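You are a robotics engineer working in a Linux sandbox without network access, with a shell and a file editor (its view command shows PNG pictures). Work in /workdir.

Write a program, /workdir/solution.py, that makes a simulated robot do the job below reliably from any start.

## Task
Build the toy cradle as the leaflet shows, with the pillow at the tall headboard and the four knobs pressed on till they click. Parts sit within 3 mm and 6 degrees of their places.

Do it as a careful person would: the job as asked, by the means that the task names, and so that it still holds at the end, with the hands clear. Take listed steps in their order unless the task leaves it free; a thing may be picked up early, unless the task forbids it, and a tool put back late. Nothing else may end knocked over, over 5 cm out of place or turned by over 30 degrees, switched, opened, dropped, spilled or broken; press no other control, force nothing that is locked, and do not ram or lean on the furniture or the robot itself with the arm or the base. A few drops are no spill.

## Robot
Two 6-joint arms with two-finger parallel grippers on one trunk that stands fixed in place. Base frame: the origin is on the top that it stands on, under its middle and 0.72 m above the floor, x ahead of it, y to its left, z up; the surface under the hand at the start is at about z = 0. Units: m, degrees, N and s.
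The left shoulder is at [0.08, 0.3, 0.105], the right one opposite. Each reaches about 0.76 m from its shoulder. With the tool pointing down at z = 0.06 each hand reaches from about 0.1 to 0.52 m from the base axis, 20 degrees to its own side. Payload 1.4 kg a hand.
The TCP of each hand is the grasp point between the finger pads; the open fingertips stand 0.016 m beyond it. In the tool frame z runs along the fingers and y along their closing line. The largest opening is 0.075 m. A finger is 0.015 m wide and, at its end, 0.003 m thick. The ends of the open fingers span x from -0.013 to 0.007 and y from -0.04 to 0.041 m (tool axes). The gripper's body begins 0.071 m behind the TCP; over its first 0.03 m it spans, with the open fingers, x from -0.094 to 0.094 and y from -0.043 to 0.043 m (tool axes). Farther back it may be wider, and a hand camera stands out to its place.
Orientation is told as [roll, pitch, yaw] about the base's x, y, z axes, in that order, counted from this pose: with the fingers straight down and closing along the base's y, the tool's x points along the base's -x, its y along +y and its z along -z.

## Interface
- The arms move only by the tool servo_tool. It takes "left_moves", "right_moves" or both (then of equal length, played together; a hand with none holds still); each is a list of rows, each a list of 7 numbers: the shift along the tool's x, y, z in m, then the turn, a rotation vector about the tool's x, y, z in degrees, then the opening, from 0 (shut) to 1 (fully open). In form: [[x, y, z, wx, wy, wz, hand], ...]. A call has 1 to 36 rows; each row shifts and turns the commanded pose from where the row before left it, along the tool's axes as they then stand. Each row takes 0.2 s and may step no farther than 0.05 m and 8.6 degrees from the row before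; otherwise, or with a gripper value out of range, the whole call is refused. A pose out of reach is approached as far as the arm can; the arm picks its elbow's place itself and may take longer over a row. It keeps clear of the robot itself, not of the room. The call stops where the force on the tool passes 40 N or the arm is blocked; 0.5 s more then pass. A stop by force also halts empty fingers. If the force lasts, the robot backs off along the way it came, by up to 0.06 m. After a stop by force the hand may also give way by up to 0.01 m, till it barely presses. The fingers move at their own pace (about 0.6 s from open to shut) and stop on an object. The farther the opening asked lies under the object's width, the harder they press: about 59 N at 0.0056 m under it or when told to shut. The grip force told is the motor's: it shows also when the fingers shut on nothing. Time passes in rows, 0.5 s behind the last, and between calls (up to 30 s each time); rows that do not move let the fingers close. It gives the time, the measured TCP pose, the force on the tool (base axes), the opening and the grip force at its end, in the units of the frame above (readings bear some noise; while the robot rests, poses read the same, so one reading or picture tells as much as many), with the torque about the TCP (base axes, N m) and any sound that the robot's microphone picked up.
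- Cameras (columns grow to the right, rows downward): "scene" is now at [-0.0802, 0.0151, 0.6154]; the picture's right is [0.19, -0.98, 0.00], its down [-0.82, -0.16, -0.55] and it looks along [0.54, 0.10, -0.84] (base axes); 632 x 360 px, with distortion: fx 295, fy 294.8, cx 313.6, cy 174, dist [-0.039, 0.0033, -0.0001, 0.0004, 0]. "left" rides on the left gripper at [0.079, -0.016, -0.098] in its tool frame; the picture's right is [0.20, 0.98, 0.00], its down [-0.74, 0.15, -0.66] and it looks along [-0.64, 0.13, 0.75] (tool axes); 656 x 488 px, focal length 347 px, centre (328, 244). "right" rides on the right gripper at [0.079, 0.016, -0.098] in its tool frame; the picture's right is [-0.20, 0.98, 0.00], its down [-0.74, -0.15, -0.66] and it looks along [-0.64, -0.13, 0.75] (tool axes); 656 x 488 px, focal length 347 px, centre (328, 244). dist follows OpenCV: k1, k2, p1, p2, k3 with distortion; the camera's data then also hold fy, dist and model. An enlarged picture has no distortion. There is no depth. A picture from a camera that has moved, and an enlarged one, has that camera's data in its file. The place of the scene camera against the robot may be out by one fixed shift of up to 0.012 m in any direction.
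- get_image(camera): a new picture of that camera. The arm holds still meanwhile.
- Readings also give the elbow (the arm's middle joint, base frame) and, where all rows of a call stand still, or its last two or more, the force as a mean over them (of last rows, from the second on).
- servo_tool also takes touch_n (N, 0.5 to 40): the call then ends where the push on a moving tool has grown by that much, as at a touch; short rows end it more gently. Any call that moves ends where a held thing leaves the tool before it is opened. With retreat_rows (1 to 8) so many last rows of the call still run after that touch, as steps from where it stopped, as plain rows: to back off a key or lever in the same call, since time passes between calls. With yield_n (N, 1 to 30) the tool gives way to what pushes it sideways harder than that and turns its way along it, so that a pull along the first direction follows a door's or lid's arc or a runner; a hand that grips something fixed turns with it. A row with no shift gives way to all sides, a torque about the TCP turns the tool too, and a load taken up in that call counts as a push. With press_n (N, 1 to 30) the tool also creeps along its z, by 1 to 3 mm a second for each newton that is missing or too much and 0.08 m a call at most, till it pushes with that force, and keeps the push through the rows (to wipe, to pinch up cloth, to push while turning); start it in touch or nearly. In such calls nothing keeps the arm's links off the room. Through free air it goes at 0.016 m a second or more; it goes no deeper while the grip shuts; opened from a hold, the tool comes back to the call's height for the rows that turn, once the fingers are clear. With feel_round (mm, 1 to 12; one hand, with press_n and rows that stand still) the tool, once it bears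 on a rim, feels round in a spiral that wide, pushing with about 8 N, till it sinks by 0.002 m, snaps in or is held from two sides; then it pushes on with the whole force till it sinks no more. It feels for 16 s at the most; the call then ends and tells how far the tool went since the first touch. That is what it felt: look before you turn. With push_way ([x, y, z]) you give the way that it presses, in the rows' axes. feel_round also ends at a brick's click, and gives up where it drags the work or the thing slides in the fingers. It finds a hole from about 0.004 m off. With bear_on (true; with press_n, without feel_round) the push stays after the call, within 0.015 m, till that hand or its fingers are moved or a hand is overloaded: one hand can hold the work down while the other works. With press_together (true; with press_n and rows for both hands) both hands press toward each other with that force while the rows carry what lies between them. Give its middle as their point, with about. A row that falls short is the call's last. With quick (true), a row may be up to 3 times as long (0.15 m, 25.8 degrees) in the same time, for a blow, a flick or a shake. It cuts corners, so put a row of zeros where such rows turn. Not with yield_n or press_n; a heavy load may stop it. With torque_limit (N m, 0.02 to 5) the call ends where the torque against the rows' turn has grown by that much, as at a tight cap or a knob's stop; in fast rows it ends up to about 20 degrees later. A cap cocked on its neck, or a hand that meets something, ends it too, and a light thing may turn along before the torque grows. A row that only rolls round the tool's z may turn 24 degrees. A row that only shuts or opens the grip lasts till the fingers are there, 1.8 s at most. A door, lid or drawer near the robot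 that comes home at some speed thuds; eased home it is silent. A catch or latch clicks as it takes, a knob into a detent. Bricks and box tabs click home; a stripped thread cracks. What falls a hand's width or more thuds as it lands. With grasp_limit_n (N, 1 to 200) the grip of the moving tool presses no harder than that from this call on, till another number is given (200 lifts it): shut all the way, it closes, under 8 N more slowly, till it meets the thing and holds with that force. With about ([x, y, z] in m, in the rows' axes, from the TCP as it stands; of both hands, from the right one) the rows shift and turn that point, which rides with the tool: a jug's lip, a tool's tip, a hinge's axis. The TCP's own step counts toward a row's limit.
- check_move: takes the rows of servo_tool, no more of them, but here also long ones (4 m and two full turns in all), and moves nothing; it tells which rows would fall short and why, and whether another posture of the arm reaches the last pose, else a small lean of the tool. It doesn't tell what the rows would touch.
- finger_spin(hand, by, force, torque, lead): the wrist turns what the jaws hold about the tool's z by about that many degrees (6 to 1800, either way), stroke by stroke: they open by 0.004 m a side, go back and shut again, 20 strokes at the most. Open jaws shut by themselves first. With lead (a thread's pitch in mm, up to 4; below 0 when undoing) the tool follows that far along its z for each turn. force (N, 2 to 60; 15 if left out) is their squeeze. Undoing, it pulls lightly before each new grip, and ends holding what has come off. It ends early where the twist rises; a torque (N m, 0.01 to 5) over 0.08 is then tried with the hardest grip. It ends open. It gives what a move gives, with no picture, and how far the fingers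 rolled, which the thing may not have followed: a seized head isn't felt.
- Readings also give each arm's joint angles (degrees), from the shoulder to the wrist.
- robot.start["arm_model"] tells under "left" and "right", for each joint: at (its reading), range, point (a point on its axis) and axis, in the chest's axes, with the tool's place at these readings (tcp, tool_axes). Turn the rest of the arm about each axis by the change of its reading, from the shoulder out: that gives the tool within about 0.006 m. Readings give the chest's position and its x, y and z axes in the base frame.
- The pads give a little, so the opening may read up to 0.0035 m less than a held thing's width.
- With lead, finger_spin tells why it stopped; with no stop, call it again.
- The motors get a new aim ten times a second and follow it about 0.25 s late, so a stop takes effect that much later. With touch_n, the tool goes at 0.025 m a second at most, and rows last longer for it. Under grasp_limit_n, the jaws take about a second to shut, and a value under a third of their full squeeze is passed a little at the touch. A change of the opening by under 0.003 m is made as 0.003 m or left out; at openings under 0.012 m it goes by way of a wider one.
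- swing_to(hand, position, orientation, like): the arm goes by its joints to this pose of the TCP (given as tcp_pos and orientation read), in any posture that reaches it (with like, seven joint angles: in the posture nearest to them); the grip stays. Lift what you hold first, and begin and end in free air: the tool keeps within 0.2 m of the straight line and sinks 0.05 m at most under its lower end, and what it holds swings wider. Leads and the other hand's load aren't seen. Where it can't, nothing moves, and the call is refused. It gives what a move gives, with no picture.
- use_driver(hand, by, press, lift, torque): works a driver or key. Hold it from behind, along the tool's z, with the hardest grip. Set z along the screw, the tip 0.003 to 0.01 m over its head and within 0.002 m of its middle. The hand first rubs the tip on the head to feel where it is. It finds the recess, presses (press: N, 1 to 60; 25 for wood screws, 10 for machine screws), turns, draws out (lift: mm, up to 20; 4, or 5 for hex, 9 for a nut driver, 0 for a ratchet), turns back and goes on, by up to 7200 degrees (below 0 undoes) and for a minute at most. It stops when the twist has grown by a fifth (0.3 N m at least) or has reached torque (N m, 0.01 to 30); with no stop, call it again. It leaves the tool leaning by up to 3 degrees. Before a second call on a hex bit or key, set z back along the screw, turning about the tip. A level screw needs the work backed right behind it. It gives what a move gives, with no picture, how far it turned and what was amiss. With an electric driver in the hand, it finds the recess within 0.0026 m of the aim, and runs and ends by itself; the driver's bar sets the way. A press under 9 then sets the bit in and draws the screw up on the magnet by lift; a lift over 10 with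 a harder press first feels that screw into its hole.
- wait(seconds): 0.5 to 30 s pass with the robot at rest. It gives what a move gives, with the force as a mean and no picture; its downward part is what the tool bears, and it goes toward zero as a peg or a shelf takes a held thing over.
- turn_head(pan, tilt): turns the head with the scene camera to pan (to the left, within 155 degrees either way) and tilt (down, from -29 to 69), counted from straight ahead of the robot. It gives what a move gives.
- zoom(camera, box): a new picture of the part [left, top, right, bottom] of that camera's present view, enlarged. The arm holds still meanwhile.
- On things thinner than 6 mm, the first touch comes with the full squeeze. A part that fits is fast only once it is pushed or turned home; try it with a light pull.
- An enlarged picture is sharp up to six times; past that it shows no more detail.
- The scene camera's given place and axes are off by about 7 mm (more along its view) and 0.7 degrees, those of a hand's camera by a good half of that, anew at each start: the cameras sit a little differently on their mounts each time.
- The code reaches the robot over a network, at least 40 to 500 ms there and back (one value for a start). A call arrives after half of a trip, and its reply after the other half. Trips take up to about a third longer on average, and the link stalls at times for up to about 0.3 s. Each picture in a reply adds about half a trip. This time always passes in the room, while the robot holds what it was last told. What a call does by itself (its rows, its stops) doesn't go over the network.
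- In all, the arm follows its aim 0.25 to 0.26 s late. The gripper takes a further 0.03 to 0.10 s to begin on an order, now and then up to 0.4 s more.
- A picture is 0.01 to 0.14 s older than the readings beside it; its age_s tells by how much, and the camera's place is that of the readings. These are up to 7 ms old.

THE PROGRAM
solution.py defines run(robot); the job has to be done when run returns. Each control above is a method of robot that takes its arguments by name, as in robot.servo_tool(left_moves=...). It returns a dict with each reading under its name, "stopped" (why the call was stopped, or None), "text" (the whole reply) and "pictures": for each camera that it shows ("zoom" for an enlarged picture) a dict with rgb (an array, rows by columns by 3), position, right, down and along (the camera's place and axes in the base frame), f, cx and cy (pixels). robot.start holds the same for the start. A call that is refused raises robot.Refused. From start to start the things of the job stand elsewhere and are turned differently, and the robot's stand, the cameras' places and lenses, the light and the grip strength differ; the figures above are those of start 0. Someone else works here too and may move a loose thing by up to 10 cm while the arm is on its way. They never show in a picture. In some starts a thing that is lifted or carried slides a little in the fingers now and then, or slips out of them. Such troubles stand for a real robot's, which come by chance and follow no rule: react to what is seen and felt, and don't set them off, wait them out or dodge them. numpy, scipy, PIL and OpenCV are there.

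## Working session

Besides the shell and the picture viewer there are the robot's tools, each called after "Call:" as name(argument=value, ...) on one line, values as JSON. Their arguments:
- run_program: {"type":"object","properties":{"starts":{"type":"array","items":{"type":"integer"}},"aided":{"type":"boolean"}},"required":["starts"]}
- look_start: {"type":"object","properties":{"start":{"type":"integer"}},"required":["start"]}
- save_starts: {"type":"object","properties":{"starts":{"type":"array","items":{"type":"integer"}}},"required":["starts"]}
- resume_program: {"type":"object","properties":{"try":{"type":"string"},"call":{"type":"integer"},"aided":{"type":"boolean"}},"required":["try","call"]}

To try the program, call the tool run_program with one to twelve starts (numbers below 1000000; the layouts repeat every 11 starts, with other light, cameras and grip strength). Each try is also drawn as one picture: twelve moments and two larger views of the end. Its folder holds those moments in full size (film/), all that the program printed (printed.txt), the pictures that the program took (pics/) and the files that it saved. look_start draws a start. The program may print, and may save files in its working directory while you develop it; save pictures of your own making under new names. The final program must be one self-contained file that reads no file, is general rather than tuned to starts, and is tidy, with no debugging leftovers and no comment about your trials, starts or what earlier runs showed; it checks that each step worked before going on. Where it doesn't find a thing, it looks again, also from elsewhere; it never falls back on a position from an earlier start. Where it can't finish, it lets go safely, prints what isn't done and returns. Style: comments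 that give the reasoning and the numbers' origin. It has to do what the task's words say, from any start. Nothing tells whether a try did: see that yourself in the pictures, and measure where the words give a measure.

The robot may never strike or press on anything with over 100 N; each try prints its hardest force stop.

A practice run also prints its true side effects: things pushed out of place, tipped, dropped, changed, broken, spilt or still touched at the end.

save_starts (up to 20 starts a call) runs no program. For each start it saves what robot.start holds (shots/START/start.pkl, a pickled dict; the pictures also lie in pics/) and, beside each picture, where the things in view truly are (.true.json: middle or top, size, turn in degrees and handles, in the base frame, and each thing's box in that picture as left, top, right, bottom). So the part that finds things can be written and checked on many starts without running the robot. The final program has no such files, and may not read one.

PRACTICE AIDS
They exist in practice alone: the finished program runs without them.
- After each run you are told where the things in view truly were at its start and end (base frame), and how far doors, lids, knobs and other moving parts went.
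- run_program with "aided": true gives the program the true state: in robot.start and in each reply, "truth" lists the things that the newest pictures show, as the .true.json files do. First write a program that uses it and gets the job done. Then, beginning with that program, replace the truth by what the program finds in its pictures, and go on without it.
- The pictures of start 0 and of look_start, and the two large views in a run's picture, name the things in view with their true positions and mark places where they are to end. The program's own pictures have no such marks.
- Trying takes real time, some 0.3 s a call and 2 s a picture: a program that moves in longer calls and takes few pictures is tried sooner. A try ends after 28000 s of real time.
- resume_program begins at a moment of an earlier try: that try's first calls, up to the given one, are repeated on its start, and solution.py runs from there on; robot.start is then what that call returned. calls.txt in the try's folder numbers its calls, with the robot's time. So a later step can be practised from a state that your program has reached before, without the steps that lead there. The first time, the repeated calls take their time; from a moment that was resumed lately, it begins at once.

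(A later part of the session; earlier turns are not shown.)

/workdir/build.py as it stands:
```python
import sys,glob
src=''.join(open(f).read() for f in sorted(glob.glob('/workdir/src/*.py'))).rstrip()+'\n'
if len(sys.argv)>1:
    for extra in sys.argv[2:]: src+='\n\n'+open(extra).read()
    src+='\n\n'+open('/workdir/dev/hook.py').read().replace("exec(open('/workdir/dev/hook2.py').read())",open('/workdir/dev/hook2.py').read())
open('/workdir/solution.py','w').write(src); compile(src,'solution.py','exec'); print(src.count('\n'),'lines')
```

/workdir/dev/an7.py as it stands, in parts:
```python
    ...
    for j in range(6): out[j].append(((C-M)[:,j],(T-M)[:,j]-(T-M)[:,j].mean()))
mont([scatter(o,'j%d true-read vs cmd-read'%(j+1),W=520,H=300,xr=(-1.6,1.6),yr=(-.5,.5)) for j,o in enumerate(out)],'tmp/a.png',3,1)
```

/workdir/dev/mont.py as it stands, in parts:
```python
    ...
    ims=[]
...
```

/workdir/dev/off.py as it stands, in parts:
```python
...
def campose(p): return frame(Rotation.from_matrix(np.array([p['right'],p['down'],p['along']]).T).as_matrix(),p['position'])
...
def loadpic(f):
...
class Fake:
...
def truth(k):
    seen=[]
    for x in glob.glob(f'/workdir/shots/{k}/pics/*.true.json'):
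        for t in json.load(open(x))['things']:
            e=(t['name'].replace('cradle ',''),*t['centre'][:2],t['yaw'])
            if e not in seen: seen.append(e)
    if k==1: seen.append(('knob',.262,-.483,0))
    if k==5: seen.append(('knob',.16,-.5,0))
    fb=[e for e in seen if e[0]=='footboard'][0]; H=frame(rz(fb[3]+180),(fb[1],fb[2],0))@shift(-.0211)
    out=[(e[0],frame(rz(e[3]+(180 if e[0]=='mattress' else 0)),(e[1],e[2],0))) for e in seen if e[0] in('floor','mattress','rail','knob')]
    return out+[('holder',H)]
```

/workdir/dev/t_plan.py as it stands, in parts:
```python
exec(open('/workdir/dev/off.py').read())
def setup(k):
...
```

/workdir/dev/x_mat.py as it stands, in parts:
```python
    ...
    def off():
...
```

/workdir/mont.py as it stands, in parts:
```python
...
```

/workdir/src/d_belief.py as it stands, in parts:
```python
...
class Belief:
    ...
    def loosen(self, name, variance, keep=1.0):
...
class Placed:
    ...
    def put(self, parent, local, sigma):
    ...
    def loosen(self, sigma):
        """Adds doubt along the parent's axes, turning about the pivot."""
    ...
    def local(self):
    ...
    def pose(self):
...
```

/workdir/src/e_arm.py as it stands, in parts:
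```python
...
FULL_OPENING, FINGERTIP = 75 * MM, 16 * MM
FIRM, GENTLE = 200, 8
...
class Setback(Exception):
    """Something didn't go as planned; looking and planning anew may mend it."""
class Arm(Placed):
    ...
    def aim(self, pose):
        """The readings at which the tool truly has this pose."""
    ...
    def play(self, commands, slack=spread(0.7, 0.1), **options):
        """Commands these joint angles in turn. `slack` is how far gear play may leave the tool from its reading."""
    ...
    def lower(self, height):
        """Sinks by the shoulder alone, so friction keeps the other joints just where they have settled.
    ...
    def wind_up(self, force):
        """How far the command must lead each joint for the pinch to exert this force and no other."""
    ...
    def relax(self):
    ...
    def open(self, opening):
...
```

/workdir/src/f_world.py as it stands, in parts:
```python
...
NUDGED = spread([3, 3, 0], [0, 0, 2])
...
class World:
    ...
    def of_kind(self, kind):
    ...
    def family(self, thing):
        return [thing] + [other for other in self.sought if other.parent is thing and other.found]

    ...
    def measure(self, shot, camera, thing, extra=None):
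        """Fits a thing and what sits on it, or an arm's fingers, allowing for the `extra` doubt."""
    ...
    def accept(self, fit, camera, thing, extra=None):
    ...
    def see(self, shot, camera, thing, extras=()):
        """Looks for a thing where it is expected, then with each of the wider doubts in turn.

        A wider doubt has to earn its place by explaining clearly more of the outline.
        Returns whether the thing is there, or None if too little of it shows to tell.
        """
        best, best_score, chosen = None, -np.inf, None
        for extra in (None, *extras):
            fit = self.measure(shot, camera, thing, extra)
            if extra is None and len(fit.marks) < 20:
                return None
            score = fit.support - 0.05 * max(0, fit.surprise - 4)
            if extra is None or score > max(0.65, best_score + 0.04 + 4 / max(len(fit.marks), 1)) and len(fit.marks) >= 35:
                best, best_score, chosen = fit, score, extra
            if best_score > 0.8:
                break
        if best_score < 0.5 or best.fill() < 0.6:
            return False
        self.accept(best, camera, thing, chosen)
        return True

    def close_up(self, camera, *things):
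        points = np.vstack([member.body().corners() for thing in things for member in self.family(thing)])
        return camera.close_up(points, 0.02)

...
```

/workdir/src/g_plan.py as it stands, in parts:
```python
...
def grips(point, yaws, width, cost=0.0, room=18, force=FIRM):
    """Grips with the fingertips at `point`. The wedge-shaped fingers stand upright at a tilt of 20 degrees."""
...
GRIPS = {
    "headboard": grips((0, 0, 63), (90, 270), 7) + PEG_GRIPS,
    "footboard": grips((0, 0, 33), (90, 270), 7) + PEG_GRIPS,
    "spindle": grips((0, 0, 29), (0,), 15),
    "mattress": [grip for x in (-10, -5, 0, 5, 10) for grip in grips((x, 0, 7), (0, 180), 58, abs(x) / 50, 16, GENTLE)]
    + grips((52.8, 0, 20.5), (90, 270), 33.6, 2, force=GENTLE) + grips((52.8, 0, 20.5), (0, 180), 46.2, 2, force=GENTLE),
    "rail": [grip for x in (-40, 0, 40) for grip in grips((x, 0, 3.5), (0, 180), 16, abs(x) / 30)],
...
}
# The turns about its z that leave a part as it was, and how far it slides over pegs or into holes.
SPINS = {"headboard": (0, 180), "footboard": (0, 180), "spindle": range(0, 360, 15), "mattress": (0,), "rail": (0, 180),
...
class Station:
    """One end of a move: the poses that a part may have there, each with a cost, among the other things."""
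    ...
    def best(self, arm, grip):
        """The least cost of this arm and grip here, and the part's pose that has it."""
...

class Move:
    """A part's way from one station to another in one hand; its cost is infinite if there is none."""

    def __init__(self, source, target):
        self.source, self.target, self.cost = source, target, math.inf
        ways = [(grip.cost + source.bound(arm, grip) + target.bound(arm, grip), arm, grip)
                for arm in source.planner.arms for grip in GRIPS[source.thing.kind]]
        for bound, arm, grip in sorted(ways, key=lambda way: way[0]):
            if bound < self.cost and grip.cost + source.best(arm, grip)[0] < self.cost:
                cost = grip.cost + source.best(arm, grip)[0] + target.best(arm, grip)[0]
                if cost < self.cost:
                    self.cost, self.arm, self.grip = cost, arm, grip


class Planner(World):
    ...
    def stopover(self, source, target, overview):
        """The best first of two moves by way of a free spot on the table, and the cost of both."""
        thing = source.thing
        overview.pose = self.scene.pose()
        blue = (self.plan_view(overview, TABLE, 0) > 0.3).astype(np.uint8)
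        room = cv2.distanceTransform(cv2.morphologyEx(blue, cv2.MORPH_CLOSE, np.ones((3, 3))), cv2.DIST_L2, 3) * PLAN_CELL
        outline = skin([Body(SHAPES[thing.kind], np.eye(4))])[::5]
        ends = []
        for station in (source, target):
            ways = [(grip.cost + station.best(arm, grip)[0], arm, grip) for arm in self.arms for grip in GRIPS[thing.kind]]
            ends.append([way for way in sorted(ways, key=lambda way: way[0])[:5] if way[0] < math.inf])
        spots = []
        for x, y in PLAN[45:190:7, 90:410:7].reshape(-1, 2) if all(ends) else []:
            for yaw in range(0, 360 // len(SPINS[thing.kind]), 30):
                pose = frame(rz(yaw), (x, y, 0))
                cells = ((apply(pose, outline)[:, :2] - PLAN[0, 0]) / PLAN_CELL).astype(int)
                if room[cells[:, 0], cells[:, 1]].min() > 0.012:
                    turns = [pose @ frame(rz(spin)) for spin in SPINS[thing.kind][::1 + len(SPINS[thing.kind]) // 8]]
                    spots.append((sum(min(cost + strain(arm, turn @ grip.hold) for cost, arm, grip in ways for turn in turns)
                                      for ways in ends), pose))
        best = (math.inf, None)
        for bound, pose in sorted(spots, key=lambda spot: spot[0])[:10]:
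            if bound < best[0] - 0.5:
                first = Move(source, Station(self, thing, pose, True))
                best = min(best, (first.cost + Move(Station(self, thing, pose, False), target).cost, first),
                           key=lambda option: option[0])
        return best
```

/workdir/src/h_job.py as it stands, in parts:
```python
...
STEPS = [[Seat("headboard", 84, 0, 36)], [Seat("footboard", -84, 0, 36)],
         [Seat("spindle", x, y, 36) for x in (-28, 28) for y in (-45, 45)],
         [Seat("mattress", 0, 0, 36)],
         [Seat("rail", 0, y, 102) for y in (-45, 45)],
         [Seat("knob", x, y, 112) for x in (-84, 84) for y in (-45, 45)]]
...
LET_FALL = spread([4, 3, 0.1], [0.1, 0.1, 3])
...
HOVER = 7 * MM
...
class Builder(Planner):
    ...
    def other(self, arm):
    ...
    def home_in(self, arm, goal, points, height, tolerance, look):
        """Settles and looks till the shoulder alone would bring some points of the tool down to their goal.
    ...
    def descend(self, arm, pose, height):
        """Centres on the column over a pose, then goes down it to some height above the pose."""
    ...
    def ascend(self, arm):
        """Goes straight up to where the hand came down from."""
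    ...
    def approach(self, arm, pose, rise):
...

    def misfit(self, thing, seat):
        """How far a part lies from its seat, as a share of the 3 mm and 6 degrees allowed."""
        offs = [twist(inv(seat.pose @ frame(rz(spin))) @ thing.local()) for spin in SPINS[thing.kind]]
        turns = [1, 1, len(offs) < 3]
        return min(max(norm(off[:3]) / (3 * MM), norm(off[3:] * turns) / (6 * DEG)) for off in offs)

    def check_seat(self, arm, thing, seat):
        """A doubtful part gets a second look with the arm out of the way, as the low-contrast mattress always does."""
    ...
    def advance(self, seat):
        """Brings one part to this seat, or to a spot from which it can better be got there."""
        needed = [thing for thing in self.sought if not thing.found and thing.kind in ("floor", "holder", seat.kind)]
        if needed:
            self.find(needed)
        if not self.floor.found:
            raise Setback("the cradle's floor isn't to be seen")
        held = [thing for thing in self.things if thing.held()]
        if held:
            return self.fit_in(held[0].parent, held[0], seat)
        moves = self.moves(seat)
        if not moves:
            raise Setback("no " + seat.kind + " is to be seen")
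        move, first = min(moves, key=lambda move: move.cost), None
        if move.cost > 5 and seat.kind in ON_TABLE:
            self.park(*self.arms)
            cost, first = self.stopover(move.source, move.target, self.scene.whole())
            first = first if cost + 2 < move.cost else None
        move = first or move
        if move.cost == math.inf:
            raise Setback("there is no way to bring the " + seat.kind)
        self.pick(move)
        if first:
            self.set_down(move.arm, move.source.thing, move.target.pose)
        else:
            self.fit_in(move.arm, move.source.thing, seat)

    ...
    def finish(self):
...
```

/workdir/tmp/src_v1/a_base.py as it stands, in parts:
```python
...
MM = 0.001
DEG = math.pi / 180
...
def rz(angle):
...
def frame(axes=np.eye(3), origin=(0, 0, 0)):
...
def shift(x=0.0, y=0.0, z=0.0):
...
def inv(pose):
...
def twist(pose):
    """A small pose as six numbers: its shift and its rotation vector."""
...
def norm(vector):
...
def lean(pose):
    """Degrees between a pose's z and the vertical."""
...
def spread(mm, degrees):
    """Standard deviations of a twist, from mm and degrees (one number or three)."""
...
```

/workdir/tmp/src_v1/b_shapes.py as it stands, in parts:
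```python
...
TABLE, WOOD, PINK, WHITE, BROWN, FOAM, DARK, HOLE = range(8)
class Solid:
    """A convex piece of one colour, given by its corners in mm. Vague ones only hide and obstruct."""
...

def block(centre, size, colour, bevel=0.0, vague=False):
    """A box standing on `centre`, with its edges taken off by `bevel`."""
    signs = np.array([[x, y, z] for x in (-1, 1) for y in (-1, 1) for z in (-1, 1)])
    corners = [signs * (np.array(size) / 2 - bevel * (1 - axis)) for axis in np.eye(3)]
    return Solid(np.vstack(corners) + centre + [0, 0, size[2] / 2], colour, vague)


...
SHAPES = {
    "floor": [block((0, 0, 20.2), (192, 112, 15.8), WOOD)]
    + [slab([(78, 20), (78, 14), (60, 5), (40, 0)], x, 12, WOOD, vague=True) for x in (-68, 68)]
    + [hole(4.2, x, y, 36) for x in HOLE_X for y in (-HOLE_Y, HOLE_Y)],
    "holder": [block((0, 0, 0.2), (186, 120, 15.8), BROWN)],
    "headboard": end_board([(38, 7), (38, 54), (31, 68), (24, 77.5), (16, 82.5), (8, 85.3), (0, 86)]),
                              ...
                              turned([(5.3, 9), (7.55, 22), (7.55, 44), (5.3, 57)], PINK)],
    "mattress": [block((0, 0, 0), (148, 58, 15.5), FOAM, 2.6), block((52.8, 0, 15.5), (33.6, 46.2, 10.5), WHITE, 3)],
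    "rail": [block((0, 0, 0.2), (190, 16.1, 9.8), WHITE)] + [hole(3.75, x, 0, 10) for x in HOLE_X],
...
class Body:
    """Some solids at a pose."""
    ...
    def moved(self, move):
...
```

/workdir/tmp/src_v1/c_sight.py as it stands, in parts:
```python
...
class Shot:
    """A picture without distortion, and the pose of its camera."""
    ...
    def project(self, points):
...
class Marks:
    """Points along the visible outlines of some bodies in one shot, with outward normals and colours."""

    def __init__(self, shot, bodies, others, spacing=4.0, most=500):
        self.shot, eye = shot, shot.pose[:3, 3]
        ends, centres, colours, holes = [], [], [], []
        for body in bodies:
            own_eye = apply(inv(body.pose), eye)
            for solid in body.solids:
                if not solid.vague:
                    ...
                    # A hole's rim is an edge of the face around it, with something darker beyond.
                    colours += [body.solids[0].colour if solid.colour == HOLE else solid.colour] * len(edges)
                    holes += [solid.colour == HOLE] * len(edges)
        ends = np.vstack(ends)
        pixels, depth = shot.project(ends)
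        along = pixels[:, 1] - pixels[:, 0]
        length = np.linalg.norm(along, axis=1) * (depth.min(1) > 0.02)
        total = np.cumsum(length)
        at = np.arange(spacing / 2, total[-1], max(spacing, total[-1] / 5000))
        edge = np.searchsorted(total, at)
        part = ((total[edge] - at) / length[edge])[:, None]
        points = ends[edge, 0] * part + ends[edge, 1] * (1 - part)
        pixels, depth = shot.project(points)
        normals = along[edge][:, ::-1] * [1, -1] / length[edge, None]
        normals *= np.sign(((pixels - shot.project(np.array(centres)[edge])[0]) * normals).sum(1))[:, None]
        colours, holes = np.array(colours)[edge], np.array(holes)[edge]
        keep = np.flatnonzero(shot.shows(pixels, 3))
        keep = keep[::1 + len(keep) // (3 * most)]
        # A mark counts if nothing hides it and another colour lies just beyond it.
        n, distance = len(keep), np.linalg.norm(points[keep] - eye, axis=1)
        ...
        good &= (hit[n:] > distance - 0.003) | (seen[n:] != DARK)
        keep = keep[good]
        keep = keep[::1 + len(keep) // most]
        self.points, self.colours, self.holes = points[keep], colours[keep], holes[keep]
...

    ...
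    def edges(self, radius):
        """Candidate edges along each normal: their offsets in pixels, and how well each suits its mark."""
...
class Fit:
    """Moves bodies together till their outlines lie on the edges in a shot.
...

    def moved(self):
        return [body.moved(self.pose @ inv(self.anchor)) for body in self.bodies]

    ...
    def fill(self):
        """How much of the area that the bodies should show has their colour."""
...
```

```bash
cd /workdir && cat > dev/st.py <<'E'
# offline access to saved states: exec after off.py
import io
_SEATS=sum(STEPS,[])
def load(run,call,k=0):
    robot=Fake(k)
    class U(pickle.Unpickler):
        def persistent_load(s,i):
            a,_,b=i.partition(' ')
            return robot if a=='robot' else json.loads(b) if a=='lens' else _SEATS[int(b)] if a=='seat' else SHAPES[b] if a=='shape' else globals()[i]
    return U(open(glob.glob('/workdir/runs/%s*/state/%s.pkl'%(run,call))[0],'rb')).load()
def tw(x): return np.r_[x[:3]*1000,x[3:]/DEG]
def draw(fit,s=1):
    im=cv2.resize(fit.shot.rgb[:,:,::-1].astype(np.uint8),None,fx=s,fy=s,interpolation=cv2.INTER_CUBIC); m=fit.marks
    if len(m)>=8:
        for u,h in zip(m.shot.project(m.points)[0],fit.hits): cv2.circle(im,tuple(((u+.5)*s*4-2).round().astype(int)),4,(0,255,0) if h else (0,0,255),-1,cv2.LINE_AA,2)
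    return im
E
cat > dev/t7.py <<'E'
exec(open('/workdir/dev/off.py').read()); exec(open('/workdir/dev/st.py').read())
def rounded(c,size,r,col):
    signs=np.array([[x,y,z] for x in(-1,1) for y in(-1,1) for z in(-1,1)])
    d=np.array([[1,0,0],[0,1,0],[0,0,1],[1,1,0],[1,0,1],[0,1,1],[1,1,1]],float); d/=np.linalg.norm(d,axis=1)[:,None]
    return Solid(np.vstack([signs*(np.array(size)/2-r+r*v) for v in d])+c+[0,0,size[2]/2],col)
for name,sol in [('old',SHAPES['mattress'])]+[('h16 r%g'%r,[rounded((0,0,0),(148,58,16),r,FOAM),rounded((53,0,16),(34,46,10),3.5,WHITE)]) for r in (2,3,4,5)]:
    w=load('017',312); t=w.of_kind('mattress')[0]; t.solids=sol; seat=STEPS[3][0]
    t.put(w.floor,seat.pose@shift(.004),LET_FALL)
    sh=Shot(loadpic('runs/017_start0/pics/351_zoom'),w.scene.pose()); w.see(sh,w.scene,w.floor); f=w.measure(sh,w.scene,t); w.accept(f,w.scene,t)
    out=[name,tw(twist(inv(seat.pose)@t.local()))[:2],len(f.marks)]
    # free-air pictures before the grip
    for pic in ('312_right','315_right'):
        p=loadpic('runs/017_start0/pics/'+pic); sh=Shot(p,campose(p)); P=frame(rz(175.5),(.385,-.37,0))
        f=Fit(sh,[Body(sol,P)],[],P,np.diag(spread(12,3)**2)); f=Fit(sh,f.moved(),[],f.pose,np.diag(spread(2,1)**2))
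        o,s=f.marks.edges(2); k=s.argmax(1); r=o[np.arange(len(k)),k][s.max(1)>.15]
        out+=['| sup %.2f res mean %.2f sd %.2f'%(f.support,r.mean(),r.std())]
    print(*out)
    if name=='old': cv2.imwrite('tmp/a.png',draw(f,1.6))
E
python3 dev/t7.py
```

```text
old [ 3.71 -0.09] 90 | sup 0.93 res mean 0.53 sd 0.61 | sup 0.86 res mean 0.90 sd 0.89
h16 r2 [5.88 0.24] 90 | sup 0.84 res mean -0.27 sd 0.61 | sup 0.74 res mean 0.64 sd 1.08
h16 r3 [ 5.18 -0.17] 90 | sup 0.89 res mean -0.30 sd 0.42 | sup 0.82 res mean 0.31 sd 0.72
h16 r4 [ 4.34 -0.2 ] 91 | sup 0.93 res mean -0.52 sd 0.54 | sup 0.88 res mean -0.36 sd 0.60
h16 r5 [ 3.98 -0.32] 90 | sup 0.84 res mean -0.38 sd 0.79 | sup 0.75 res mean -0.05 sd 0.72
```

View /workdir/tmp/a.png

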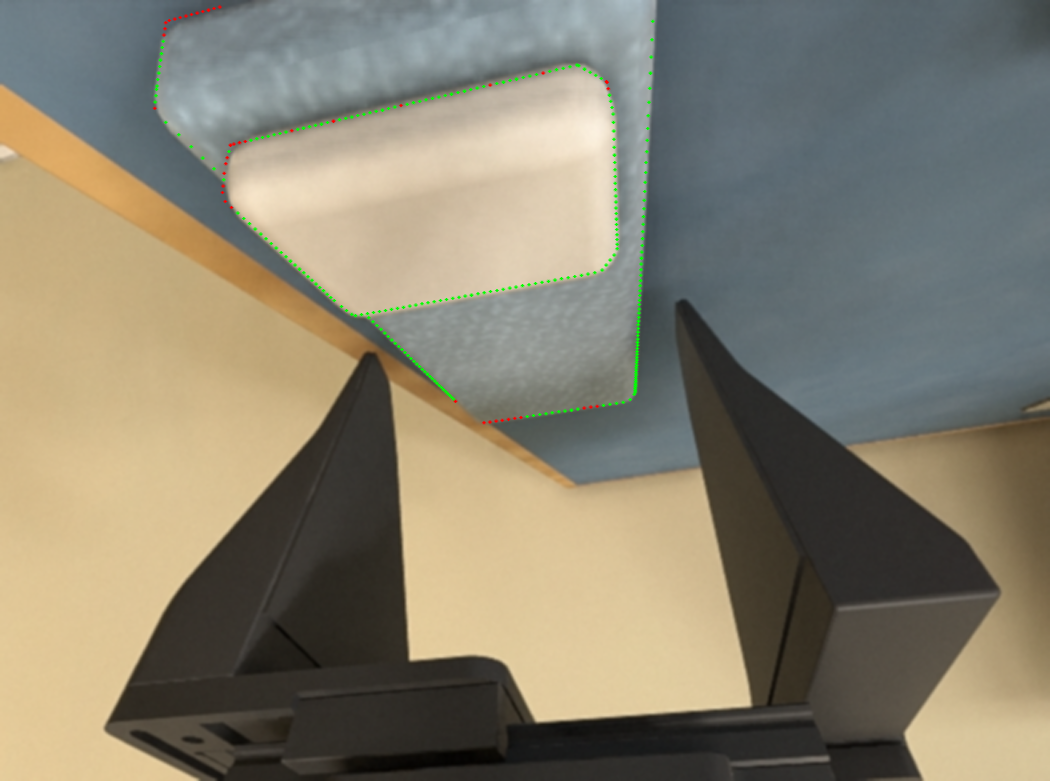

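```bash
cd /workdir && python3 - <<'E'
def sub(f,a,b,n=1):
    s=open(f).read(); assert s.count(a)>=1,(f,a); open(f,'w').write(s.replace(a,b) if n==0 else s.replace(a,b,n))
f='src/b_shapes.py'
sub(f,'''def block(centre, size, colour, bevel=0.0, vague=False):
    """A box standing on `centre`, with its edges taken off by `bevel`."""
    signs = np.array([[x, y, z] for x in (-1, 1) for y in (-1, 1) for z in (-1, 1)])
    corners = [signs * (np.array(size) / 2 - bevel * (1 - axis)) for axis in np.eye(3)]
''','''def block(centre, size, colour, bevel=0.0, vague=False, rounded=False):
    """A box standing on `centre`, with its edges taken off by `bevel`, or rounded to that radius."""
    signs = np.array([[x, y, z] for x in (-1, 1) for y in (-1, 1) for z in (-1, 1)])
    ways = signs[1:] > 0 if rounded else np.eye(3)
    corners = [signs * (np.array(size) / 2 - bevel * (1 - way / norm(way))) for way in ways]
''')
sub(f,'''    "mattress": [block((0, 0, 0), (148, 58, 15.5), FOAM, 2.6), block((52.8, 0, 15.5), (33.6, 46.2, 10.5), WHITE, 3)],''',
'''    "mattress": [block((0, 0, 0), (148, 58, 16), FOAM, 3.5, rounded=True),
                 block((53, 0, 16), (34, 46, 10), WHITE, 3.5, rounded=True)],''')
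f='src/g_plan.py'
sub(f,'''    + grips((52.8, 0, 20.5), (90, 270), 33.6, 2, force=GENTLE) + grips((52.8, 0, 20.5), (0, 180), 46.2, 2, force=GENTLE),''',
'''    + grips((53, 0, 20.5), (90, 270), 34, 2, force=GENTLE) + grips((53, 0, 20.5), (0, 180), 46, 2, force=GENTLE),''')
sub(f,'''# The turns about its z''','''STROKES = grips((0, 0, 17.5), range(0, 360, 45), 0, room=10)
# The turns about its z''')
f='src/h_job.py'
sub(f,'''    def misfit(self''','''    def stroke(self, thing, seat):
        """Slides the mattress home with the fingertips, as they can't grip it in the cradle.

        It follows about a third of their way, and there is room for 14 mm between the spindles.
        """
        way = -3 * (inv(seat.pose) @ thing.local())[:3, 3] * [1, 1, 0]
        way *= min(1, 14 * MM / max(norm(way), MM))
        station = Station(self, thing, self.floor.pose() @ seat.pose, False)
        cost, arm, grip = station.ways(STROKES)[0]
        if cost == math.inf:
            raise Setback("the mattress can't be reached")

        def goal(part=-0.5):
            return self.floor.pose() @ seat.pose @ shift(*part * way) @ grip.hold

        def look():
            self.look([arm.camera], [(self.floor, (NUDGED,))])

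        arm.opening = grip.opening
        self.approach(arm, goal(), station.rise)
        look()
        self.descend(arm, goal(), HOVER)
        arm.lower(self.home_in(arm, goal, np.array([[0, 0, FINGERTIP]]), HOVER, MM, look) + 2 * MM)
        push = arm.wind_up(self.floor.pose()[:3, :3] @ (2 * way / max(norm(way), MM) - [0, 0, 8]))
        arm.play([arm.aim(goal(part)) + arm.sag + push for part in np.linspace(-0.5, 0.5, 8)])
        arm.relax()
        self.ascend(arm)
        thing.loosen(LET_FALL)
        self.check_seat(arm, thing, seat)

    def misfit(self''')
sub(f,'''        moves = self.moves(seat)
        if not moves:''','''        for thing in self.of_kind(seat.kind):
            if thing.kind == "mattress" and thing.parent is self.floor and lean(thing.local()) < 8:
                return self.stroke(thing, seat)
        moves = self.moves(seat)
        if not moves:''')
f='src/g_plan.py'
sub(f,'''

class Move:''','''
    def ways(self, grips):
        """Every arm with every one of these grips as (cost, arm, grip), the best first."""
        ways = [(grip.cost + self.best(arm, grip)[0], arm, grip) for arm in self.planner.arms for grip in grips]
        return sorted(ways, key=lambda way: way[0])


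class Move:''')
sub(f,'''        ends = []
        for station in (source, target):
            ways = [(grip.cost + station.best(arm, grip)[0], arm, grip) for arm in self.arms for grip in GRIPS[thing.kind]]
            ends.append([way for way in sorted(ways, key=lambda way: way[0])[:5] if way[0] < math.inf])
''','''        ends = [[way for way in station.ways(GRIPS[thing.kind])[:5] if way[0] < math.inf] for station in (source, target)]
''')
E
cat > dev/x_mat.py <<'E'
def RESUME(w):
    t=w.of_kind('mattress')[0]; t.solids=SHAPES['mattress']; t.put(w.floor,STEPS[3][0].pose@shift(.0045),LET_FALL); w.finish()
E
python3 build.py dev dev/x_mat.py
```

```text
1781 lines
```

Call:
resume_program(try="017_start0", call=312, aided=true)

```text
start 0: the program ran to its end; ended at 694 s after 57 calls; force stops 0; side effects: none; picture: runs/021_start0/film.png
truly, at the start (base frame, m): cradle floor middle [0.342, 0.091, 0.018], turned -1.0 degrees; headboard middle [0.299, 0.378, 0.054], turned -103.0 degrees; footboard middle [0.288, 0.33, 0.053], turned -103.0 degrees; spindle middle [0.248, 0.287, 0.048], turned -103.0 degrees; spindle middle [0.306, 0.274, 0.048], turned -103.0 degrees; spindle middle [0.238, 0.243, 0.048], turned -103.0 degrees; spindle middle [0.296, 0.229, 0.048], turned -103.0 degrees; cradle mattress middle [0.378, -0.371, 0.013], turned -5.0 degrees; cradle rail middle [0.163, 0.007, 0.005], turned 52.0 degrees; cradle rail middle [0.197, -0.204, 0.005], turned 67.0 degrees; cradle knob middle [0.367, -0.189, 0.012], turned 168.0 degrees; cradle knob middle [0.314, -0.223, 0.012], turned -59.0 degrees; cradle knob middle [0.427, -0.188, 0.012], turned 143.0 degrees; cradle knob middle [0.322, -0.271, 0.012], turned -168.0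 degrees; peg holder middle [0.283, 0.309, 0.008], turned -103.0 degrees; soother middle [0.438, 0.44, 0.015], turned -90.0 degrees
truly, at the end (base frame, m): cradle floor middle [0.342, 0.091, 0.018], turned -1.0 degrees; headboard middle [0.257, 0.093, 0.074], turned 179.0 degrees; footboard middle [0.426, 0.089, 0.073], turned 179.0 degrees; spindle middle [0.313, 0.047, 0.068], turned -152.0 degrees; spindle middle [0.368, 0.046, 0.068], turned -166.0 degrees; spindle middle [0.315, 0.137, 0.068], turned -121.0 degrees; spindle middle [0.371, 0.135, 0.068], turned -122.0 degrees; cradle mattress middle [0.34, 0.091, 0.049], turned -2.0 degrees; cradle rail middle [0.163, 0.007, 0.005], turned 52.0 degrees; cradle rail middle [0.197, -0.204, 0.005], turned 67.0 degrees; cradle knob middle [0.367, -0.189, 0.012], turned 168.0 degrees; cradle knob middle [0.314, -0.223, 0.012], turned -59.0 degrees; cradle knob middle [0.427, -0.188, 0.012], turned 143.0 degrees; cradle knob middle [0.322, -0.271, 0.012], turned -168.0 degrees; right doll leg middle [0.27, 0.505, 0.016], turned -90.0 degrees; left doll leg middle [0.346, 0.505, 0.016], turned -90.0 degrees
```

```bash
cd /workdir && ./lg 021 | tr -s ' ' | cut -c1-160
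```

```text
 318 home_in left 7.1 miss [ 0.51 -0.53] n 1
 322 lower 9.1 went 8.5 F [0.1 0.7 1.6]
 322 press [ 2. -0.02 -8. ] pinch [339.96 93.35 60.11] F [0.1 0.7 1.6]
 329 misfit 0.88 mattress [-0.14 -0.01 -2.65 0.87 -0.53 -0. ]
 329 !! check_seat Setback the mattress doesn't sit right 
 337 home_in left 7.1 miss [ 0.31 -0.38] n 1
 341 lower 9.1 went 8.2 F [0.3 0.3 1.5]
 341 press [-0.82 -0.03 -8. ] pinch [346.56 93.56 60.39] F [0.3 0.3 1.5]
 348 misfit 1.98 mattress [-2.24 -0.71 -5.45 0.56 -0.24 -0.04]
 348 !! check_seat Setback the mattress doesn't sit right 
 356 home_in left 6.3 miss [ 0.57 -0.18] n 1
 360 lower 8.3 went 7.6 F [-0.9 0.8 1.7]
 360 press [-1.91 -0.59 -8. ] pinch [349.75 94.43 60.22] F [-0.9 0.8 1.7]
 367 misfit 3.05 mattress [-4.18 -1.29 -8.03 0.31 0.03 -0.1 ]
 367 !! check_seat Setback the mattress doesn't sit right 
 369 END clock 693.6 cpu 6
```

```bash
cd /workdir && grep '#[0-9]* ' runs/021_start0/log.txt | head -14 | cut -c1-140; cd runs/021_start0/fits && python3 /workdir/mont.py /workdir/tmp/a.png 3 0.65 00[3-9].jpg 01[01].jpg
```

```text
 314       #1 left sees floor n=263 sup 0.88 fill 0.86 sur 1.4 [-0.05 -1.26 -0.48  0.05 -0.22  0.16]
 318       #2 left sees floor n=385 sup 0.83 fill 0.76 sur 0.8 [ 0.08 -0.19  0.42  0.12 -0.1   0.09]
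 327       #3 left sees floor n=253 sup 0.85 fill 0.90 sur 0.7 [-0.53 -0.1  -0.23  0.09  0.13 -0.02]
 327       #4 left sees mattress n=151 sup 0.97 fill 0.86 sur 3.4 [-3.52  0.16 -0.36  0.02 -0.53  0.03]
 327       #5 scene sees floor n=279 sup 0.87 fill 0.92 sur 0.5 [ 0.01  0.04 -0.    0.01  0.   -0.01]
 327       #6 scene sees mattress n=95 sup 0.74 fill 0.89 sur 1.3 [ 0.23 -0.03 -0.06 -0.   -0.1   0.03]
 327       #7 scene sees mattress n=89 sup 0.73 fill 0.91 sur 1.3 +5 [-3.99 -1.18 -5.84 -0.24  0.05 -0.04]
 329       #8 scene sees floor n=316 sup 0.90 fill 0.92 sur 0.5 [ 0.02  0.02 -0.    0.01 -0.   -0.  ]
 329       #9 scene sees mattress n=103 sup 0.79 fill 0.86 sur 1.1 [ 0.09  0.02 -0.04  0.02 -0.1  -0.01]
 329       #10 scene sees mattress n=68 sup 0.99 fill 0.87 sur 0.5 +5 [-1.33 -0.11 -2.49  0.86 -0.14 -0.08]
 333       #11 left sees floor n=262 sup 0.89 fill 0.90 sur 1.5 [-0.18 -0.81 -0.11  0.19 -0.15  0.16]
 337       #12 left sees floor n=401 sup 0.76 fill 0.79 sur 0.5 [ 0.2  -0.42  0.29 -0.   -0.06  0.03]
 337       #13 left sees floor n=392 sup 0.77 fill 0.79 sur 0.3 +3 [ 0.16 -0.42  0.31  0.01 -0.04  0.01]
 346       #14 left sees floor n=260 sup 0.89 fill 0.92 sur 0.7 [-0.04  0.21 -0.25  0.15 -0.04 -0.01]
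```

View /workdir/tmp/a.png

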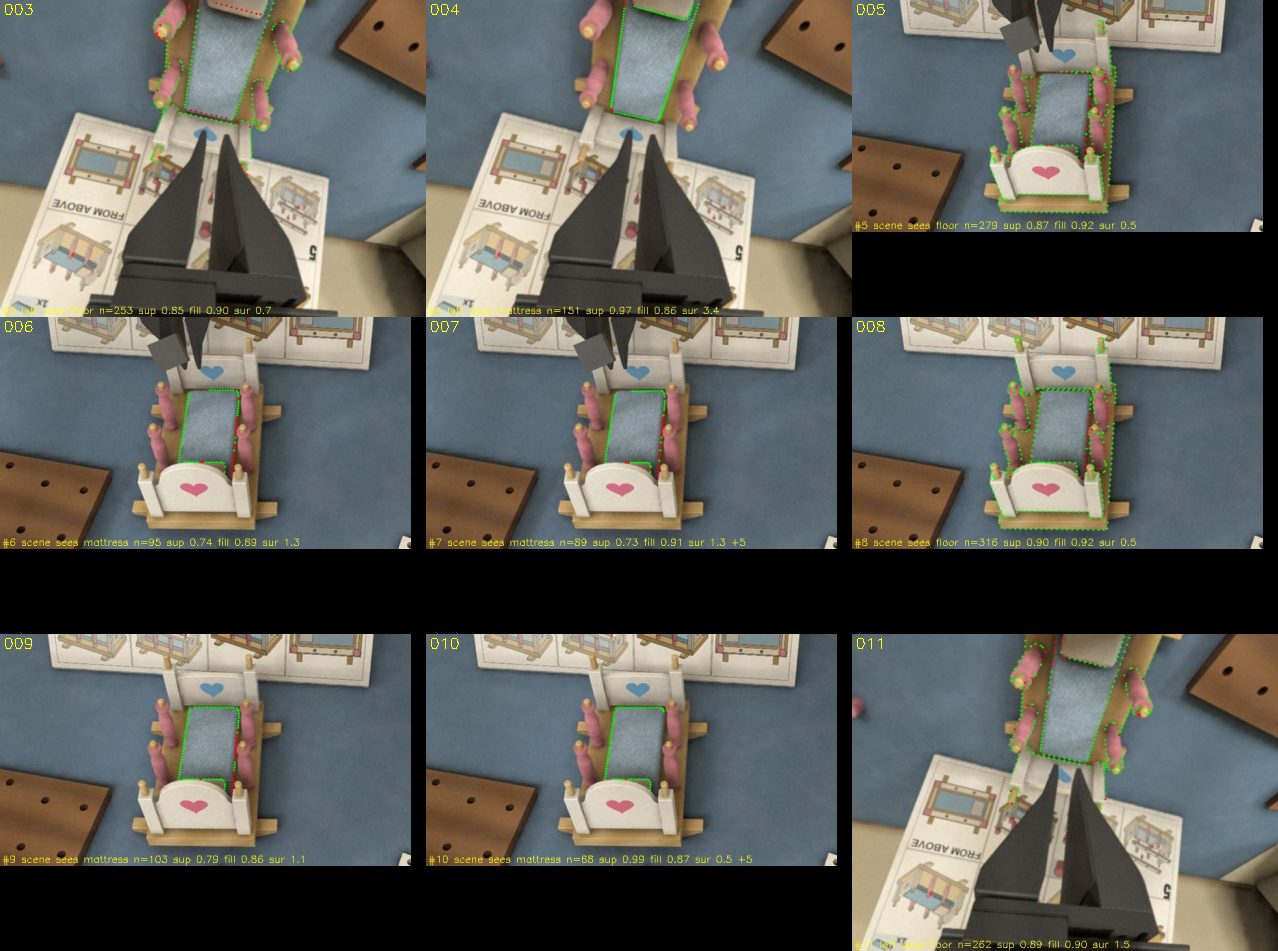

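```bash
cd /workdir && python3 - <<'E'
def sub(f,a,b,n=1):
    s=open(f).read(); assert s.count(a)>=1,(f,a); open(f,'w').write(s.replace(a,b) if n==0 else s.replace(a,b,n))
f='src/c_sight.py'
sub(f,'''        at = np.arange(spacing / 2, total[-1], max(spacing, total[-1] / 5000))
''','''        spacing = max(spacing, total[-1] / 5000)
        at = np.arange(spacing / 2, total[-1], spacing)
''')
sub(f,'''        keep = keep[::1 + len(keep) // (3 * most)]
''','''        in_view, keep = len(keep) * spacing, keep[::1 + len(keep) // (3 * most)]
''')
sub(f,'''        keep = keep[good]
''','''        self.length, keep = in_view * good.sum() / max(n, 1), keep[good]
''')
sub(f,'''    """Points along the visible outlines of some bodies in one shot, with outward normals and colours."""''',
'''    """Points along the visible outlines (`length` pixels) of some bodies, with outward normals and colours."""''')
sub(f,'''    def moved(self):
        return [body''','''    def score(self):
        return self.support - 0.05 * max(0, self.surprise - 4)

    def beats(self, other):
        """Whether this fit explains clearly more of the outline, and not just by hiding what didn't match."""
        return (len(self.marks) >= 35 and self.score() > max(0.65, other.score() + 0.04 + 4 / len(self.marks))
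                and (other.score() < 0.5 or self.support * self.marks.length > 1.05 * other.support * other.marks.length))

    def moved(self):
        return [body''')
f='src/f_world.py'
s=open(f).read(); i=s.index('        A wider doubt has to earn'); j=s.index('    def close_up(')
open(f,'w').write(s[:i]+'''        Returns whether the thing is there, or None if too little of it shows to tell.
        """
        best, chosen = self.measure(shot, camera, thing), None
        if len(best.marks) < 20:
            return None
        for extra in extras:
            if best.score() < 0.8:
                fit = self.measure(shot, camera, thing, extra)
                if fit.beats(best):
                    best, chosen = fit, extra
        if best.score() < 0.5 or best.fill() < 0.6:
            return False
        self.accept(best, camera, thing, chosen)
        return True

'''+s[j:])
sub(f,'''        return [thing] + [other for other in self.sought if other.parent is thing and other.found]''',
'''        """A thing and the parts that have their proper places on it."""
        return [thing] + [other for other in self.sought if other.parent is thing and (other.seat or thing.kind == "holder")]''')
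E
python3 build.py dev dev/x_mat.py
```

```text
1788 lines
```

Call:
resume_program(try="017_start0", call=312, aided=true)

```text
start 0: the program ran to its end; ended at 1185 s after 295 calls; force stops 0; side effects: none; picture: runs/022_start0/film.png
truly, at the start (base frame, m): cradle floor middle [0.342, 0.091, 0.018], turned -1.0 degrees; headboard middle [0.299, 0.378, 0.054], turned -103.0 degrees; footboard middle [0.288, 0.33, 0.053], turned -103.0 degrees; spindle middle [0.248, 0.287, 0.048], turned -103.0 degrees; spindle middle [0.306, 0.274, 0.048], turned -103.0 degrees; spindle middle [0.238, 0.243, 0.048], turned -103.0 degrees; spindle middle [0.296, 0.229, 0.048], turned -103.0 degrees; cradle mattress middle [0.378, -0.371, 0.013], turned -5.0 degrees; cradle rail middle [0.163, 0.007, 0.005], turned 52.0 degrees; cradle rail middle [0.197, -0.204, 0.005], turned 67.0 degrees; cradle knob middle [0.367, -0.189, 0.012], turned 168.0 degrees; cradle knob middle [0.314, -0.223, 0.012], turned -59.0 degrees; cradle knob middle [0.427, -0.188, 0.012], turned 143.0 degrees; cradle knob middle [0.322, -0.271, 0.012], turned -168.0 degrees; peg holder middle [0.283, 0.309, 0.008], turned -103.0 degrees; soother middle [0.438, 0.44, 0.015], turned -90.0 degrees
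truly, at the end (base frame, m): cradle floor middle [0.341, 0.092, 0.018], turned -2.0 degrees; headboard middle [0.257, 0.095, 0.074], turned 178.0 degrees; footboard middle [0.425, 0.089, 0.073], turned 178.0 degrees; spindle middle [0.311, 0.049, 0.068], turned -151.0 degrees; spindle middle [0.367, 0.047, 0.068], turned -167.0 degrees; spindle middle [0.314, 0.138, 0.068], turned -123.0 degrees; spindle middle [0.37, 0.136, 0.068], turned -124.0 degrees; cradle mattress middle [0.34, 0.092, 0.049], turned -2.0 degrees; cradle rail middle [0.339, 0.048, 0.107], turned -2.0 degrees; cradle rail middle [0.342, 0.137, 0.107], turned 178.0 degrees; cradle knob middle [0.426, 0.134, 0.124], turned -147.0 degrees; cradle knob middle [0.258, 0.14, 0.124], turned 1.0 degrees; cradle knob middle [0.423, 0.044, 0.124], turned 172.0 degrees; cradle knob middle [0.255, 0.051, 0.124], turned -124.0 degrees; right doll leg middle [0.27, 0.505, 0.016], turned -90.0 degrees; left doll leg middle [0.346, 0.505, 0.016], turned -90.0 degrees
```

```bash
cd /workdir && ./lg 022 | tr -s ' ' | cut -c1-160
```

```text
 318 home_in left 6.5 miss [ 0.46 -0.28] n 1
 322 lower 8.5 went 9.0 F [-1. 1. 2.1]
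 322 press [ 2. -0.02 -8. ] pinch [339.58 93.84 58.98] F [-1. 1. 2.1]
 329 misfit 0.36 mattress [-0.65 0.85 -0.2 -0.02 -0.71 0.28]
 329 SITS mattress floor (346.5 93.9 -0.0 yaw 179.4 lean 0.0) TRUE [0.342, 0.091, 0.018] yaw -1.0 tilt 0 | TRUE [0.342, 0.09, 0.049] yaw -1.0 tilt 0
 329 PICK rail left cost 1.5 tilt 30 at [0. 0. 3.5] (206.1 -203.6 0.1 yaw 68.3 lean 0.0)
 342 home_in left 7.8 miss [-0.13 0.33 -0.14 0.31] n 2
 346 lower 7.8 went 8.0 F [-1.3 3.6 3.1]
 347 grasp w 14.9 off [ 0.09 0. -0.5 0. -0.07 -0. ]
 350 FIT rail [ 0. -45. 102.]
 361 home_in left 7.2 miss [0.21 0.03 0.21 0.39] n 2 hold [ 0.36 0.04 0.35 0.05 0.32 -0.02]
 363 lower 12.2 went 14.2 F [-1.2 -0.1 -0.4]
 367 sink h 0.4 off [ 0.34 -0.1 -0.65 -0.04 0.02 0.04] F [-0.1 -0.6 -0.1]
 372 misfit 0.38 rail [-0.15 -0.76 -0.12 -2.24 0.26 -0.15]
 372 misfit 0.38 rail [-0.15 -0.76 -0.12 -2.24 0.26 -0.15]
 372 SITS rail floor (346.3 93.6 -0.0 yaw 179.4 lean 0.0) TRUE [0.342, 0.091, 0.018] yaw -1.0 tilt 0 | TRUE [0.342, 0.136, 0.107] yaw 179.0 tilt 0
 372 PICK rail right cost 1.7 tilt 30 at [0. 0. 3.5] (169.2 7.0 0.0 yaw 53.0 lean 0.0)
 385 home_in left 7.3 miss [-0.52 -0.41 -0.55 -0.44] n 2
 389 lower 7.3 went 6.7 F [-0.2 -0.5 0.3]
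 390 grasp w 14.9 off [-0.22 0. 0.84 0. 0.06 -0. ]
 393 FIT rail [ 0. 45. 102.]
 404 home_in left 6.2 miss [-0.4 0.27 -0.4 0.06] n 2 hold [ 0.51 0.03 -0.05 0. 0.16 0.22]
 407 lower 11.2 went 13.3 F [-0.8 -1.6 -0.7]
 411 sink h 0.7 off [-0.83 0.25 -0.28 -0.1 -0.1 -0.02] F [0.4 1.7 0.6]
 416 misfit 0.12 rail [ -0.1 -0.33 -0.04 0.07 -0.9 179.97]
 416 misfit 0.12 rail [ -0.1 -0.33 -0.04 0.07 -0.9 179.97]
 416 SITS rail floor (346.0 93.7 -0.0 yaw 179.2 lean 0.0) TRUE [0.342, 0.091, 0.018] yaw -1.0 tilt 0 | TRUE [0.341, 0.047, 0.107] yaw -1.0 tilt 0
 416 PICK knob left cost 1.2 tilt 30 at [0. 0. 9.5] (374.4 -186.7 -0.0 yaw -0.2 lean 0.0)
 432 home_in left 5.6 miss [-0.01 0.34 -0.08 0.46] n 3
 436 lower 5.6 went 6.9 F [-2.8 2.9 -0.6]
 437 grasp w 18.8 off [-0.83 -0. -1.06 0. -0.01 0. ]
 440 FIT knob [-84. -45. 112.]
 451 home_in left 9.1 miss [0.41 0.13] n 2 hold [ 0.59 0.09 0.5 -0.07 0.15 0.02]
 454 lower 14.1 went 13.9 F [-0.7 0.1 -0.6]
 456 sink h 1.0 off [-0.91 -0.2 -0.55 0.26 -0.5 -0.01] F [ 0.9 -0.6 1.2]
 456 press [-0.85 -0.83 -6. ] pinch [427.22 137.77 128.75] F [ 0.9 -0.6 1.2]
 457 press [-0.71 -0.8 -8. ] pinch [425.09 136.23 127.74] F [0.1 1.5 5.7]
 458 press [ -0.53 -0.8 -10. ] pinch [424.88 136.43 127.34] F [-0.5 0.3 6.1]
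 459 press [ -0.36 -0.87 -12. ] pinch [424.97 136.73 126.93] F [1.1 0.6 8.3]
 460 press [ -0.12 -0.88 -14. ] pinch [424.57 136.45 126.52] F [1.1 0.8 8.6]
 461 press [ 0.17 -0.94 -16. ] pinch [424.37 136.65 126.13] F [ 0.4 0.4 12.2]
 462 press [ 0.5 -1.07 -18. ] pinch [424.15 137.05 125.71] F [ 1.1 0.3 13.7]
 463 press [ 0.8 -1.18 -20. ] pinch [424.25 136.96 125.41] F [-0.6 1. 16.8]
 464 press [ 1.05 -1.4 -22. ] pinch [424.56 137.48 124.61] F [-0.3 0.9 17.7]
 465 >> servo_tool None ['heard: snap']
 471 misfit 0.10 knob [ 0.12 -0.08 0.25 0.56 0.11 -135. ]
 471 misfit 0.10 knob [ 0.12 -0.08 0.25 0.56 0.11 -135. ]
 471 SITS knob floor (345.3 95.0 -0.0 yaw 177.7 lean 0.0) TRUE [0.341, 0.093, 0.018] yaw -3.0 tilt 0 | TRUE [0.427, 0.134, 0.124] yaw -148.0 tilt 0
 471 PICK knob right cost 0.4 tilt 30 at [0. 0. 9.5] (434.1 -184.9 -0.0 yaw 0.1 lean 0.0)
 482 home_in left 7.1 miss [-0.55 -0.45 -0.61 -0.47] n 1
 484 lower 7.1 went 7.1 F [ 0. -0.6 0.7]
 485 grasp w 18.5 off [-0.68 0. 0.35 -0. -0.11 -0. ]
 488 FIT knob [-84. 45. 112.]
 496 home_in left 5.2 miss [0.06 0.21] n 1 hold [ 0.12 -0.03 0.41 0.02 0.23 -0. ]
 499 lower 10.2 went 10.8 F [-2.1 -2.1 -1. ]
 501 sink h 1.1 off [-1.31 0.09 -0.52 0.07 -0.15 -0.25] F [2.4 2.1 1.4]
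 501 press [-0.81 0.87 -6. ] pinch [424.51 44.22 129.89] F [2.4 2.1 1.4]
 502 press [-0.52 0.89 -8. ] pinch [421.72 45.57 128.67] F [ 0.1 -0.9 4.4]
 503 press [ -0.21 0.95 -10. ] pinch [421.63 45.37 128.37] F [-0.1 -0.3 5.7]
 504 press [ 0.1 1.08 -12. ] pinch [421.62 45.07 127.56] F [ 0.3 -0.8 7.9]
 505 press [ 0.44 1.22 -14. ] pinch [421.42 44.97 127.15] F [ 0. -0.9 8.3]
 506 press [ 0.71 1.4 -16. ] pinch [421.82 44.76 126.74] F [-2. -3.1 10.5]
 507 press [ 0.94 1.59 -18. ] pinch [422.02 44.75 126.32] F [-1.6 -2.1 12.6]
 508 press [ 1.23 1.79 -20. ] pinch [421.72 44.64 126.22] F [ 0.3 -1.4 15.2]
 509 >> servo_tool None ['heard: snap']
 515 misfit 0.17 knob [ -0.13 0.13 0.25 0.39 1.35 -150. ]
 515 misfit 0.17 knob [ -0.13 0.13 0.25 0.39 1.35 -150. ]
 515 SITS knob floor (345.0 94.4 -0.0 yaw 178.8 lean 0.0) TRUE [0.34, 0.092, 0.018] yaw -2.0 tilt 0 | TRUE [0.423, 0.045, 0.124] yaw 172.0 tilt 0
 515 PICK knob right cost 0.4 tilt 30 at [0. 0. 9.5] (322.0 -221.8 -0.0 yaw -0.5 lean 0.0)
 525 home_in left 8.8 miss [-0.05 0.04 0.08 0.08] n 1
 526 lower 8.8 went 8.2 F [-0.6 -0.4 0.9]
 527 grasp w 18.2 off [ 0.56 0. 0.41 -0. -0.1 -0. ]
 530 FIT knob [ 84. -45. 112.]
 541 home_in left 6.6 miss [0.06 0.18] n 2 hold [ 0.05 -0.02 0. -0.09 -0.22 0.22]
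 545 lower 11.6 went 13.1 F [-0.7 -0.6 -0.2]
 546 sink h 1.9 off [-1.86 0.69 -1.04 -0.08 -0.51 -0.07] F [-0.4 0.7 1.6]
 546 press [ 0.82 -0.86 -6. ] pinch [260.5 139.1 130.97] F [-0.4 0.7 1.6]
 547 press [ 0.78 -0.88 -8. ] pinch [262.04 137.79 129.85] F [-1.2 0.1 3.8]
 548 press [ 0.76 -0.83 -10. ] pinch [261.96 137.39 129.46] F [0.7 1. 8. ]
 549 press [ 0.81 -0.71 -12. ] pinch [261.64 137.1 128.97] F [0.5 0.7 9.6]
 550 press [ 0.89 -0.54 -14. ] pinch [261.44 136.8 128.47] F [0.1 0.7 9.7]
 551 press [ 0.9 -0.65 -16. ] pinch [261.84 138.24 127.67] F [-1.2 2.6 13.6]
 552 press [ 0.96 -0.55 -18. ] pinch [261.54 137.15 126.79] F [-0.2 1.9 13.6]
 553 press [ 1. -0.51 -20. ] pinch [261.66 137.47 126.3 ] F [-0.8 1.8 16.1]
 554 >> servo_tool None ['heard: snap']
 560 misfit 0.29 knob [ -0.02 -0.12 0.85 0.59 -0.23 -119.99]
 560 misfit 0.29 knob [ -0.02 -0.12 0.85 0.59 -0.23 -119.99]
 560 SITS knob floor (344.7 94.5 -0.0 yaw 178.6 lean 0.0) TRUE [0.341, 0.092, 0.018] yaw -2.0 tilt 0 | TRUE [0.258, 0.14, 0.124] yaw 0.0 tilt 0
 560 PICK knob right cost 0.0 tilt 20 at [0. 0. 9.5] (329.9 -269.6 -0.0 yaw -0.3 lean 0.0)
 570 home_in left 6.8 miss [ 0.23 -0.47 0.32 -0.45] n 1
 572 lower 6.8 went 7.9 F [-0.5 -0.7 0.1]
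 573 grasp w 18.2 off [-0.66 0. -0.9 -0. -0.18 -0. ]
 576 FIT knob [ 84. 45. 112.]
 590 home_in left 7.6 miss [0.01 0.23] n 3 hold [ 0.29 0.01 0.35 0.01 0.42 -0.01]
 594 lower 12.6 went 12.2 F [ 0.2 -1.7 -1.3]
 596 sink h 1.2 off [-1.24 0.05 -0.72 -0.02 -0.49 -0.07] F [-0.8 0.2 1.9]
 596 press [ 0.86 0.82 -6. ] pinch [258.44 50.14 129.53] F [-0.8 0.2 1.9]
 597 press [ 1.07 1.13 -8. ] pinch [258.85 49.93 128.72] F [ 0.2 -0.9 2.2]
 598 press [ 1.29 1.44 -10. ] pinch [258.74 49.92 128.42] F [-1.3 -4.1 5.6]
 599 press [ 1.5 1.78 -12. ] pinch [258.85 49.82 128.22] F [-0.3 -0.5 7.2]
 600 >> servo_tool None ['heard: snap']
 606 misfit 0.11 knob [ -0.28 -0.12 0.1 0.19 -0.1 -135.02]
 606 misfit 0.11 knob [ -0.28 -0.12 0.1 0.19 -0.1 -135.02]
 606 SITS knob floor (344.8 94.5 -0.0 yaw 178.3 lean 0.0) TRUE [0.341, 0.092, 0.018] yaw -2.0 tilt 0 | TRUE [0.255, 0.051, 0.124] yaw -124.0 tilt 0
 607 END clock 1185.0 cpu 18
```

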